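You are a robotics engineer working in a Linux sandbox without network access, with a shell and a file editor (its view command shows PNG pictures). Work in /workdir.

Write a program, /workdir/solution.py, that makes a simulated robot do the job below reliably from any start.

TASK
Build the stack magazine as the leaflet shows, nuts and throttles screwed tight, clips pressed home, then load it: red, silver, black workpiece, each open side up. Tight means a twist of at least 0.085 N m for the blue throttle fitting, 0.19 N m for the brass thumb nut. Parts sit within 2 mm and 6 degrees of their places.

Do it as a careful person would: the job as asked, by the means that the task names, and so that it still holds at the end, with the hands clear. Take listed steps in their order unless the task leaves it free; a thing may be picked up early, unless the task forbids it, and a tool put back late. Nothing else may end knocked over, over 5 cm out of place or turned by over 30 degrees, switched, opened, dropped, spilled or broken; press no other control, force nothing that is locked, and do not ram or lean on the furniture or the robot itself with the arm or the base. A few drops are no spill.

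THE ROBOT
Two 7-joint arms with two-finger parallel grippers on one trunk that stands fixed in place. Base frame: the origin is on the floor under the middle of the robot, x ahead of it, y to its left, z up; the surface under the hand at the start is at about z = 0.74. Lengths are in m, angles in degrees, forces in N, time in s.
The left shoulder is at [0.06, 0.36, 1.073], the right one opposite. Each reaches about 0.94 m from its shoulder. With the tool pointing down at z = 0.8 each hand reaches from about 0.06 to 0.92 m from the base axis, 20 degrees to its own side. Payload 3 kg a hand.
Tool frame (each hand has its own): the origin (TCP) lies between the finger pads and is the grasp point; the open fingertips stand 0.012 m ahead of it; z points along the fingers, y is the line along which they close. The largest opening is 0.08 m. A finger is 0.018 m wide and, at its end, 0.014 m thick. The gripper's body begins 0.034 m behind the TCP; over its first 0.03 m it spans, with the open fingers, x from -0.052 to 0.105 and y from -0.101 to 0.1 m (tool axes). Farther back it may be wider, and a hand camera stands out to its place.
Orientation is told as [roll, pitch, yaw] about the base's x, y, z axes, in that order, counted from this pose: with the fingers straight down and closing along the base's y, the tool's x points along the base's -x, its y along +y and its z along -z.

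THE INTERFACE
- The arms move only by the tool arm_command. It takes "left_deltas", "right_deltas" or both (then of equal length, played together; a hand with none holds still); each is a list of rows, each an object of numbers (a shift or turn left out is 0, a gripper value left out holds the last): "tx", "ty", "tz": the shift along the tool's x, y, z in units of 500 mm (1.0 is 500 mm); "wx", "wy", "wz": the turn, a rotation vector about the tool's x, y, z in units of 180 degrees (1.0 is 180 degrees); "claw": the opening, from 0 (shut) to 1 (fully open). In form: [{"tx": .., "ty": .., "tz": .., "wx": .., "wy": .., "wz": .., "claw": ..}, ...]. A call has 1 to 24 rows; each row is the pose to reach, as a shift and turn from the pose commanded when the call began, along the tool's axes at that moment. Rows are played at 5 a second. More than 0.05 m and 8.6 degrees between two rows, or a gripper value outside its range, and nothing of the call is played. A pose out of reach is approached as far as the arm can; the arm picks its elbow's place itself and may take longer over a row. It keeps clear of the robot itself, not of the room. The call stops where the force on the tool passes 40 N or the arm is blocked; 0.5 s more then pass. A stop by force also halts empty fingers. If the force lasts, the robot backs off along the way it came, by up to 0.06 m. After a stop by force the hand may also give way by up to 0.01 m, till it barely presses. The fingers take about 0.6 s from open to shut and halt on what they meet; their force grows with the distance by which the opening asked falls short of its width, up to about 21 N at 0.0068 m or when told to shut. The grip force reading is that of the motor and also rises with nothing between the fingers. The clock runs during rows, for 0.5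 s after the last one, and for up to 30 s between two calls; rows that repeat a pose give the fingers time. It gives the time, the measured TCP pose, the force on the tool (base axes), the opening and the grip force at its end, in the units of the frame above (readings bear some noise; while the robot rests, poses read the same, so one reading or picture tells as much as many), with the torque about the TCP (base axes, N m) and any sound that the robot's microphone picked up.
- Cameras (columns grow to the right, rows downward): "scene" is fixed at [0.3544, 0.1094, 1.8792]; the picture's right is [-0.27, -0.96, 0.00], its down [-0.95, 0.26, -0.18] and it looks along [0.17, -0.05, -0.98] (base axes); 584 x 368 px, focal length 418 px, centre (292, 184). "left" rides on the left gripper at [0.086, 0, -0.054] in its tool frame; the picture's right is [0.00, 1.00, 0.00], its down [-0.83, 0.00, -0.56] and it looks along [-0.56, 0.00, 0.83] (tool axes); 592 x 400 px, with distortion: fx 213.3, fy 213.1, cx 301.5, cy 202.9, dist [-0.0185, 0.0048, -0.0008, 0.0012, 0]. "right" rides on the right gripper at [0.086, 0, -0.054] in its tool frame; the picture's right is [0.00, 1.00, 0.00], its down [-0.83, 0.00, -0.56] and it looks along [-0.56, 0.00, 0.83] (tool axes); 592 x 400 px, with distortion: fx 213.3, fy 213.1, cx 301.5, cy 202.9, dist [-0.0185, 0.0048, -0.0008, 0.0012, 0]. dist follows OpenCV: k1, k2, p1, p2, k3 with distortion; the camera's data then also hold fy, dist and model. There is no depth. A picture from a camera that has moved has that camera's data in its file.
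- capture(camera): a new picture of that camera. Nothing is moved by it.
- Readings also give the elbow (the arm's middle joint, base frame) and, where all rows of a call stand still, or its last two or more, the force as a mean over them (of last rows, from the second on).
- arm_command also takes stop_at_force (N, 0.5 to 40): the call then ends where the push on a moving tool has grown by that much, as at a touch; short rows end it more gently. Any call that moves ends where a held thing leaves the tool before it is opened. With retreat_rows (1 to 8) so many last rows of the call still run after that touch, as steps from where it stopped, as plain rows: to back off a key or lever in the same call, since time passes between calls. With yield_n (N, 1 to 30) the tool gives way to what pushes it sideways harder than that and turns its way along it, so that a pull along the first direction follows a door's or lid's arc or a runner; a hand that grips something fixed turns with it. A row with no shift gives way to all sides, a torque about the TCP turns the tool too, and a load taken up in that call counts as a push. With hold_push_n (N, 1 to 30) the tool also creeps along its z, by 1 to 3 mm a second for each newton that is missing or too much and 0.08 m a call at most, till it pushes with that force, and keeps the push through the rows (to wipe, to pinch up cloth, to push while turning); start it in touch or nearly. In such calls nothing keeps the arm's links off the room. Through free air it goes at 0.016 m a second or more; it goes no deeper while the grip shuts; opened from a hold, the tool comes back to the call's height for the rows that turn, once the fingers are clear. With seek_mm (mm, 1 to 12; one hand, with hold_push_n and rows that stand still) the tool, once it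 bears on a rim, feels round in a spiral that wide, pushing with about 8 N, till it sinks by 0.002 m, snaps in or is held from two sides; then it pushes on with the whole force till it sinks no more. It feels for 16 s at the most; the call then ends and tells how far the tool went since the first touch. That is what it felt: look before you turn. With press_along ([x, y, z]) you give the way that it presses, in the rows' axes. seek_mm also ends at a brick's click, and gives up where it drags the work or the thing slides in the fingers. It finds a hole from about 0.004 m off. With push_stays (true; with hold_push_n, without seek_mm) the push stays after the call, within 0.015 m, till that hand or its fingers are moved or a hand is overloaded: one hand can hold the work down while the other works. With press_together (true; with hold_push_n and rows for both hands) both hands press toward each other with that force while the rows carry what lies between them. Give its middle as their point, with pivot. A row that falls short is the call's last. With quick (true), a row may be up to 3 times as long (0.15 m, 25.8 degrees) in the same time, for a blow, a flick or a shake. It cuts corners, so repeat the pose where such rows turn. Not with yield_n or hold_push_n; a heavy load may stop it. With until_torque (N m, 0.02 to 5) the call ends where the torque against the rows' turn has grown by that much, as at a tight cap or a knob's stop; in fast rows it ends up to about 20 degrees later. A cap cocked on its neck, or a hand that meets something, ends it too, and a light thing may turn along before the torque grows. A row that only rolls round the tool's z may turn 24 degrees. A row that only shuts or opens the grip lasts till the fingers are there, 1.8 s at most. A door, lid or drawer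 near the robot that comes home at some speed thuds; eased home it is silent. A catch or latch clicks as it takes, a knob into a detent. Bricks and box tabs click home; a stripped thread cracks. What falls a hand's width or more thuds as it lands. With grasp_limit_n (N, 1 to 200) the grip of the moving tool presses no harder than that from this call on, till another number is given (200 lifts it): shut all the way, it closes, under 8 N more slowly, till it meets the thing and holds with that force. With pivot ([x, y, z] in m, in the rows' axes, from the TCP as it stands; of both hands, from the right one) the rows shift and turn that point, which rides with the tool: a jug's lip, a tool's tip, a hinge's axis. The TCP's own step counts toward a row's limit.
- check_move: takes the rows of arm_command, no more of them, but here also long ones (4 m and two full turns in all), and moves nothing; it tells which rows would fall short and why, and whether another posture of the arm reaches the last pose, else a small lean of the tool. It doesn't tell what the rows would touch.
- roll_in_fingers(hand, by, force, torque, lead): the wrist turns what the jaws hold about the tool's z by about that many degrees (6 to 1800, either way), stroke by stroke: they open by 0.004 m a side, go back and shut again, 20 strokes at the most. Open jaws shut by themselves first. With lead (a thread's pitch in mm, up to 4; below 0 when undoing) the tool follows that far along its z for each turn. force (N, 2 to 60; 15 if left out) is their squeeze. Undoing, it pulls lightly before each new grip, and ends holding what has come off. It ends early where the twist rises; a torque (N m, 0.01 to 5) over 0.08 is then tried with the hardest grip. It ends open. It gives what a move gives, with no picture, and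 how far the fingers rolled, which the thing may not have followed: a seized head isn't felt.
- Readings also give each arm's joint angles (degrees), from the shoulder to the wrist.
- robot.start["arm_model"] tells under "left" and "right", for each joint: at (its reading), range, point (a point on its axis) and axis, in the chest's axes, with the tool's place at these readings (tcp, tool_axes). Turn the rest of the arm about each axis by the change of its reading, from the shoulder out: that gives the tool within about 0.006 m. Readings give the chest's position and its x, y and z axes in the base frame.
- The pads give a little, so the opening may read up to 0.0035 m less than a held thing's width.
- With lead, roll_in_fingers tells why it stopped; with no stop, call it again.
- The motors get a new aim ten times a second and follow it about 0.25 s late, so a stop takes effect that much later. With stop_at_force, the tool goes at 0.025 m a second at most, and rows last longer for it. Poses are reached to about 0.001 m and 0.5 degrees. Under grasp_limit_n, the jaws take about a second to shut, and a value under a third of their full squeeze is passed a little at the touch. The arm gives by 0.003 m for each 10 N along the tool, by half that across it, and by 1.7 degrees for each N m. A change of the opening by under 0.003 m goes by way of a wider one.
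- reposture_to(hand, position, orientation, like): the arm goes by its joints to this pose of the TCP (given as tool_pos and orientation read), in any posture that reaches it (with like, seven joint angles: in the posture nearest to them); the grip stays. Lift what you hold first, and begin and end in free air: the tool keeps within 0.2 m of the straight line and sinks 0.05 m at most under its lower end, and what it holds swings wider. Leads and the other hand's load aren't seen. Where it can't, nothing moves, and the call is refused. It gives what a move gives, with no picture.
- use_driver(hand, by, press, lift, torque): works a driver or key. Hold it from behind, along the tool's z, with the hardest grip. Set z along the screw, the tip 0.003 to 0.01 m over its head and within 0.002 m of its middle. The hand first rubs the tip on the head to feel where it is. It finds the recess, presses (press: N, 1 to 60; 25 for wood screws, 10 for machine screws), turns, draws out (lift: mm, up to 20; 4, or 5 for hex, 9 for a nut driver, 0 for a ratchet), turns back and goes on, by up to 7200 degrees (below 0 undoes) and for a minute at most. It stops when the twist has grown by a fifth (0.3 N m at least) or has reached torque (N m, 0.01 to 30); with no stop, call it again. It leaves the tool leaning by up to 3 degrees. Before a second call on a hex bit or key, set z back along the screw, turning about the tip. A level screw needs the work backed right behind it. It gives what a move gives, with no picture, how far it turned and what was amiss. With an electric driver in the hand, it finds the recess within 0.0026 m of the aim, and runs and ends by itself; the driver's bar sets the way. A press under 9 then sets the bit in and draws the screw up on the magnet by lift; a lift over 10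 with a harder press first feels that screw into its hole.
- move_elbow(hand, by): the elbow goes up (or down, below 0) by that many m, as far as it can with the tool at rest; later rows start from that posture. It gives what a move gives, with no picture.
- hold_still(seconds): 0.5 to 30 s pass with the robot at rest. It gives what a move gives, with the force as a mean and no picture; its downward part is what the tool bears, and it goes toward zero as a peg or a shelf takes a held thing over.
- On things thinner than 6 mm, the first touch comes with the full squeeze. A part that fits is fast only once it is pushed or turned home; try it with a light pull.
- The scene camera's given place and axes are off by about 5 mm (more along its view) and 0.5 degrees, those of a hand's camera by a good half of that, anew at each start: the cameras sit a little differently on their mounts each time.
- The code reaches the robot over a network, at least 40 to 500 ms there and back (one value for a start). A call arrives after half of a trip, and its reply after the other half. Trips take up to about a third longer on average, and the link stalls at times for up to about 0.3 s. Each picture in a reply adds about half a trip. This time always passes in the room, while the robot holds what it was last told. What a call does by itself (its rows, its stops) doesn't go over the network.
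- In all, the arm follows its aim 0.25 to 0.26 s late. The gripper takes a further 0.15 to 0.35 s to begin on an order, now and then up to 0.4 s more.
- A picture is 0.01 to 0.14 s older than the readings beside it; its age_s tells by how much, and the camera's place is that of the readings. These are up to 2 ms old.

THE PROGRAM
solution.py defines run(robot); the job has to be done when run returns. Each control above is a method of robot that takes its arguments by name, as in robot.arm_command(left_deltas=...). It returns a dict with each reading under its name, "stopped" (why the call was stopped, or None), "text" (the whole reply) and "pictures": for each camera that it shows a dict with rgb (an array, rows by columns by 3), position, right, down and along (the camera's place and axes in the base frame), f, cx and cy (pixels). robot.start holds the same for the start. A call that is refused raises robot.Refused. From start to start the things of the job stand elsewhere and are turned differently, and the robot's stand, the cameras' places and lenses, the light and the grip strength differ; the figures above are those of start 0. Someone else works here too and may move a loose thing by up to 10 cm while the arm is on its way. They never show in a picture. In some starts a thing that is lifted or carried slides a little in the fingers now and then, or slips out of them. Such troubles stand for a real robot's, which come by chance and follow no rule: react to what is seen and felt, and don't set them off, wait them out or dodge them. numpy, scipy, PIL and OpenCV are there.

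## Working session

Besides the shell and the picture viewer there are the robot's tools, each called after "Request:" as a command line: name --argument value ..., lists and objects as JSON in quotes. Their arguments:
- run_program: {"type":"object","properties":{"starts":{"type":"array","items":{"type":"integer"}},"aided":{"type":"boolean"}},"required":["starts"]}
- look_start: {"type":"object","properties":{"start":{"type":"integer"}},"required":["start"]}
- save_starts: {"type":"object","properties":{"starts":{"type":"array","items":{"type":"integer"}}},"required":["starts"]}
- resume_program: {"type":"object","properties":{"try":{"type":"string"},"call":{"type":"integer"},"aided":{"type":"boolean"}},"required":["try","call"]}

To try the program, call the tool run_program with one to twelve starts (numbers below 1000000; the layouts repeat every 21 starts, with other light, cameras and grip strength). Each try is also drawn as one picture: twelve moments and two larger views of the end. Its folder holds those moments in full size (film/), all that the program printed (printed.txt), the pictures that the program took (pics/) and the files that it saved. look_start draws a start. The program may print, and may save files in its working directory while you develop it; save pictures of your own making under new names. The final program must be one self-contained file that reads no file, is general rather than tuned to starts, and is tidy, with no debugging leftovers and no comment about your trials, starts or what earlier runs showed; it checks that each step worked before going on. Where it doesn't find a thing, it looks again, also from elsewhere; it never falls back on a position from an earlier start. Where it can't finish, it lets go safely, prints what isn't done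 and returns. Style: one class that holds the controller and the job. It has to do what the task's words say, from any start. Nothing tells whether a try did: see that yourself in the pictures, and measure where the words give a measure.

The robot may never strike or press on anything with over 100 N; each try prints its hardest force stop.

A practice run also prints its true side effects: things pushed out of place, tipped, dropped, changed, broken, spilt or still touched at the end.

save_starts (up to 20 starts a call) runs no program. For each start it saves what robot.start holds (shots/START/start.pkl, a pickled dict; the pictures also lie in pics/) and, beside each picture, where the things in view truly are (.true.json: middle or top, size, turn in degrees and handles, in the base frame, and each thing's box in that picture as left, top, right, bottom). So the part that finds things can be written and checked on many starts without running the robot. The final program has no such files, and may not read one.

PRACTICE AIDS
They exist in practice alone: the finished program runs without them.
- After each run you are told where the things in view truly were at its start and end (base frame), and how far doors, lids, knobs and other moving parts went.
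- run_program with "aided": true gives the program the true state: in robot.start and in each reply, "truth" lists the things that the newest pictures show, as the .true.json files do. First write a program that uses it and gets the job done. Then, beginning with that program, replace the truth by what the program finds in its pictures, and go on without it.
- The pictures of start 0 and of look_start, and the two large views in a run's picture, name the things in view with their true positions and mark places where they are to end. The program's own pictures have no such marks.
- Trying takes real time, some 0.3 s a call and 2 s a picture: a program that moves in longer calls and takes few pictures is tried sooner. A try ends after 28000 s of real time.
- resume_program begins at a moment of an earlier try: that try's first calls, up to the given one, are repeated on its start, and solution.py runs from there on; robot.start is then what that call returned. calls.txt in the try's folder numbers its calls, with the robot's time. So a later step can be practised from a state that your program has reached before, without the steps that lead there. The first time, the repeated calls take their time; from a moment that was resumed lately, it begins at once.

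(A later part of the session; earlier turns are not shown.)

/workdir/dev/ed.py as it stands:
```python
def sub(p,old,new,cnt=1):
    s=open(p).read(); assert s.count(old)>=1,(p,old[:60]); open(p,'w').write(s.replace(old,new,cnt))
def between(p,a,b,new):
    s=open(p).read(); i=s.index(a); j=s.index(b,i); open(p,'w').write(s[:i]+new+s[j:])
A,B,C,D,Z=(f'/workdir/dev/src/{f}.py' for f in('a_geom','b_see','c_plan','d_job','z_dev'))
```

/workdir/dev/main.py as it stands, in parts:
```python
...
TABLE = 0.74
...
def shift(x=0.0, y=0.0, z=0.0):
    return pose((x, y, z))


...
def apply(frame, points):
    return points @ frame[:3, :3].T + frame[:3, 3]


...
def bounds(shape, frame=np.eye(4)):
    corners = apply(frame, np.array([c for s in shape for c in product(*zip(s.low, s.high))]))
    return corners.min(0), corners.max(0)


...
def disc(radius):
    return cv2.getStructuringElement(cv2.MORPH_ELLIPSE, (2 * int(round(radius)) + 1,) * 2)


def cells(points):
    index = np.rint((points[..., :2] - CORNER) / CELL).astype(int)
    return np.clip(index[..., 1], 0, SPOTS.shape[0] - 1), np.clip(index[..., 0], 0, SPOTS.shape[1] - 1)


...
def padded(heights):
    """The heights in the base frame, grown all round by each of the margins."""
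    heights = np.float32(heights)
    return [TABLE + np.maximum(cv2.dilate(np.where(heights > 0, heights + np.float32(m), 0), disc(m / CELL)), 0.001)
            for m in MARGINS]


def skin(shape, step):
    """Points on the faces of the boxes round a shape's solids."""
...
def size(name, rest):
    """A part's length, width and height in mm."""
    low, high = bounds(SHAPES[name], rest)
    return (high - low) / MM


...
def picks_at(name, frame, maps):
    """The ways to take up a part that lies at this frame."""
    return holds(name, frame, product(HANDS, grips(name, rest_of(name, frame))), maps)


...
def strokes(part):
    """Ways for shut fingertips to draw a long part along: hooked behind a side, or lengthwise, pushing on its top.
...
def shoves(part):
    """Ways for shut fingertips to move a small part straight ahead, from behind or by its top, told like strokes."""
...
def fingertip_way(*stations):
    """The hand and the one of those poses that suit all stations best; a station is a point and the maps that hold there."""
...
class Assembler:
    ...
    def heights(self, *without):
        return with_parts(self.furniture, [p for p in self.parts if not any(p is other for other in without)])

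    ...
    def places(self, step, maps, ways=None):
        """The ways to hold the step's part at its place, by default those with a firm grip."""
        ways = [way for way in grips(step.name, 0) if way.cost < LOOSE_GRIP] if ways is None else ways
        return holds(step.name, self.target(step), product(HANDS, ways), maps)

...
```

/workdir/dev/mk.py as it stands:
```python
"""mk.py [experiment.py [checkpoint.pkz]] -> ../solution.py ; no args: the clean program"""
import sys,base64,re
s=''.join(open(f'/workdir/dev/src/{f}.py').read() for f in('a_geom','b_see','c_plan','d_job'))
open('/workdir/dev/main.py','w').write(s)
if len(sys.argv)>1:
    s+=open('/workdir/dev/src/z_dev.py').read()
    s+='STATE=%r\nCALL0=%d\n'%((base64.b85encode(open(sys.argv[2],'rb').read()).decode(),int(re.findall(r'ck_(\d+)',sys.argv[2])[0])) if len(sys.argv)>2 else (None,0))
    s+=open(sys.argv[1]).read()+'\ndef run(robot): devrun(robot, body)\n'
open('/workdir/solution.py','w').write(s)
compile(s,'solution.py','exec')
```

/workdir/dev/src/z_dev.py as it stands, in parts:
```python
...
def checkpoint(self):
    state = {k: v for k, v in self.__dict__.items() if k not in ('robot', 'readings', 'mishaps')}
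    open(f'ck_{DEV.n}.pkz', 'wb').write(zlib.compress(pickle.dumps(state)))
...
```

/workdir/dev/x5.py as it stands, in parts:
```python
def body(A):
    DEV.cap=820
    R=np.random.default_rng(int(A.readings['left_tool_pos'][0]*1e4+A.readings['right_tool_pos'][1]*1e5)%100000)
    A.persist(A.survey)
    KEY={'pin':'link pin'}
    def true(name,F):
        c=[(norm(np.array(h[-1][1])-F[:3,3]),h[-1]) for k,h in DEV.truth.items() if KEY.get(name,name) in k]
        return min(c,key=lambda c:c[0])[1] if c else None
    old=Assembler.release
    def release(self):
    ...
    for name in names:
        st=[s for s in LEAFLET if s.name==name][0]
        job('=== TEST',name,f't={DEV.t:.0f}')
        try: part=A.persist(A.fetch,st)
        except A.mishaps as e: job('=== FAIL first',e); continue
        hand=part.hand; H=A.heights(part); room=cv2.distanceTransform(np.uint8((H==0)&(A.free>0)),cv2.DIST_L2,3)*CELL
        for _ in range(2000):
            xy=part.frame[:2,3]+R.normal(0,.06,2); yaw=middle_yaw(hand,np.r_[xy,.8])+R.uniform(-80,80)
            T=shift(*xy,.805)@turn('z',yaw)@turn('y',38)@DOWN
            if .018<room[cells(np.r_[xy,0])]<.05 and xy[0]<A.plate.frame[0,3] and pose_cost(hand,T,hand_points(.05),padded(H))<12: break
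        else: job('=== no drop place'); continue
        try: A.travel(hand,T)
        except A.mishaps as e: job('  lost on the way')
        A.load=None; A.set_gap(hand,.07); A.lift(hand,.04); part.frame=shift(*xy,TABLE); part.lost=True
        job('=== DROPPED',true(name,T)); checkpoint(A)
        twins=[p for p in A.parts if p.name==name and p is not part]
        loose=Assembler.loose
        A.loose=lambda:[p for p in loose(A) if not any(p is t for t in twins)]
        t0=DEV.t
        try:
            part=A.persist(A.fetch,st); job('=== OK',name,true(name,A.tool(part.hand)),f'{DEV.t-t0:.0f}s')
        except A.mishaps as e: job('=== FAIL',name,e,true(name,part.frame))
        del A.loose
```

View /workdir/v/m.png

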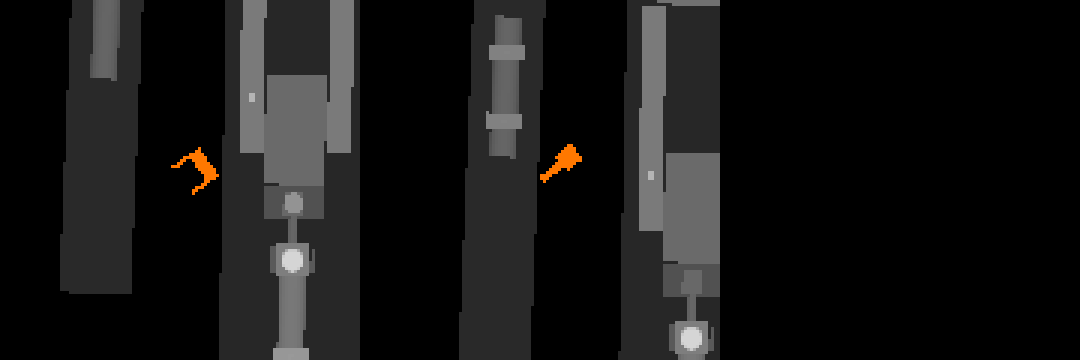

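```bash
cd /workdir/dev; export OMP_NUM_THREADS=1 OPENBLAS_NUM_THREADS=1; cat > p7.py <<'E'
from ed import *
between(D,'''        before, after, plans = padded(self.heights(*without))''','''            picks = picks_at(part.name, stroke.frames[-1], after)''',
'''        heights, floor = self.heights(part, *without), bounds(part.shape, part.frame)[0][2]
        before, after, plans = padded(self.heights(*without)), padded(heights), []
        long = size(part.name, np.eye(4))[0] > 90 and abs(part.frame[2, 0]) < 0.1
        walls = after[0] if long else TABLE + cv2.erode(np.float32(heights), disc(1))
        for stroke in strokes(part) if long else shoves(part):
            swept = [cells(apply(frame, skin(part.shape, 0.008))) for frame in stroke.frames]
            count = np.cumprod([walls[spots].max() < floor + 0.004 and self.free[spots].all() for spots in swept]).sum()
            if count < (len(swept) if long else 1):
                continue
            stroke.frames, stroke.trail = stroke.frames[:count], stroke.trail[:4 * count + 4]
            way = fingertip_way((stroke.trail[0], before), (stroke.trail[2 * count + 2], after), (stroke.trail[-1], after))
''')
E
python p7.py; (timeout 200 python c12.py 62 63 > c12c.out &) ; timeout 200 python c12.py 139 140; sleep 5; cat c12c.out
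python - <<'E'
s=open('x5.py').read()
s=s.replace("DEV.cap=820","DEV.cap=720\n    places=A.places; A.places=lambda st,maps,ways=None: [] if ways is not None and st.name=='pin' else places(st,maps,ways)")
s=s.replace("shift(*xy,.805)","shift(*xy,.783 if name in('pin','reed','nut','sensor','throttle') else .795)").replace("checkpoint(A)","None")
open('x5.py','w').write(s)
E
python mk.py x5.py
```

```text
139 L8 pin rest 1 [628. -39.] by holder: STROKEl0p3.5(46)> l10(82)>1 l34(54)> l0(8) 13s
```

```bash
cd /workdir; cat dev/c12c.out | tail -5; ls runs | tail -5; wc -l solution.py dev/src/*.py
```

```text
62 L8 reed rest 1 [654.  14.] by plate: STROKEl0p3.5(121)> NONE 21s
041_start158
041_start160
041_start162
041_start164
041_start166
  2075 solution.py
   252 dev/src/a_geom.py
   303 dev/src/b_see.py
   494 dev/src/c_plan.py
   853 dev/src/d_job.py
   132 dev/src/z_dev.py
  4109 total
```

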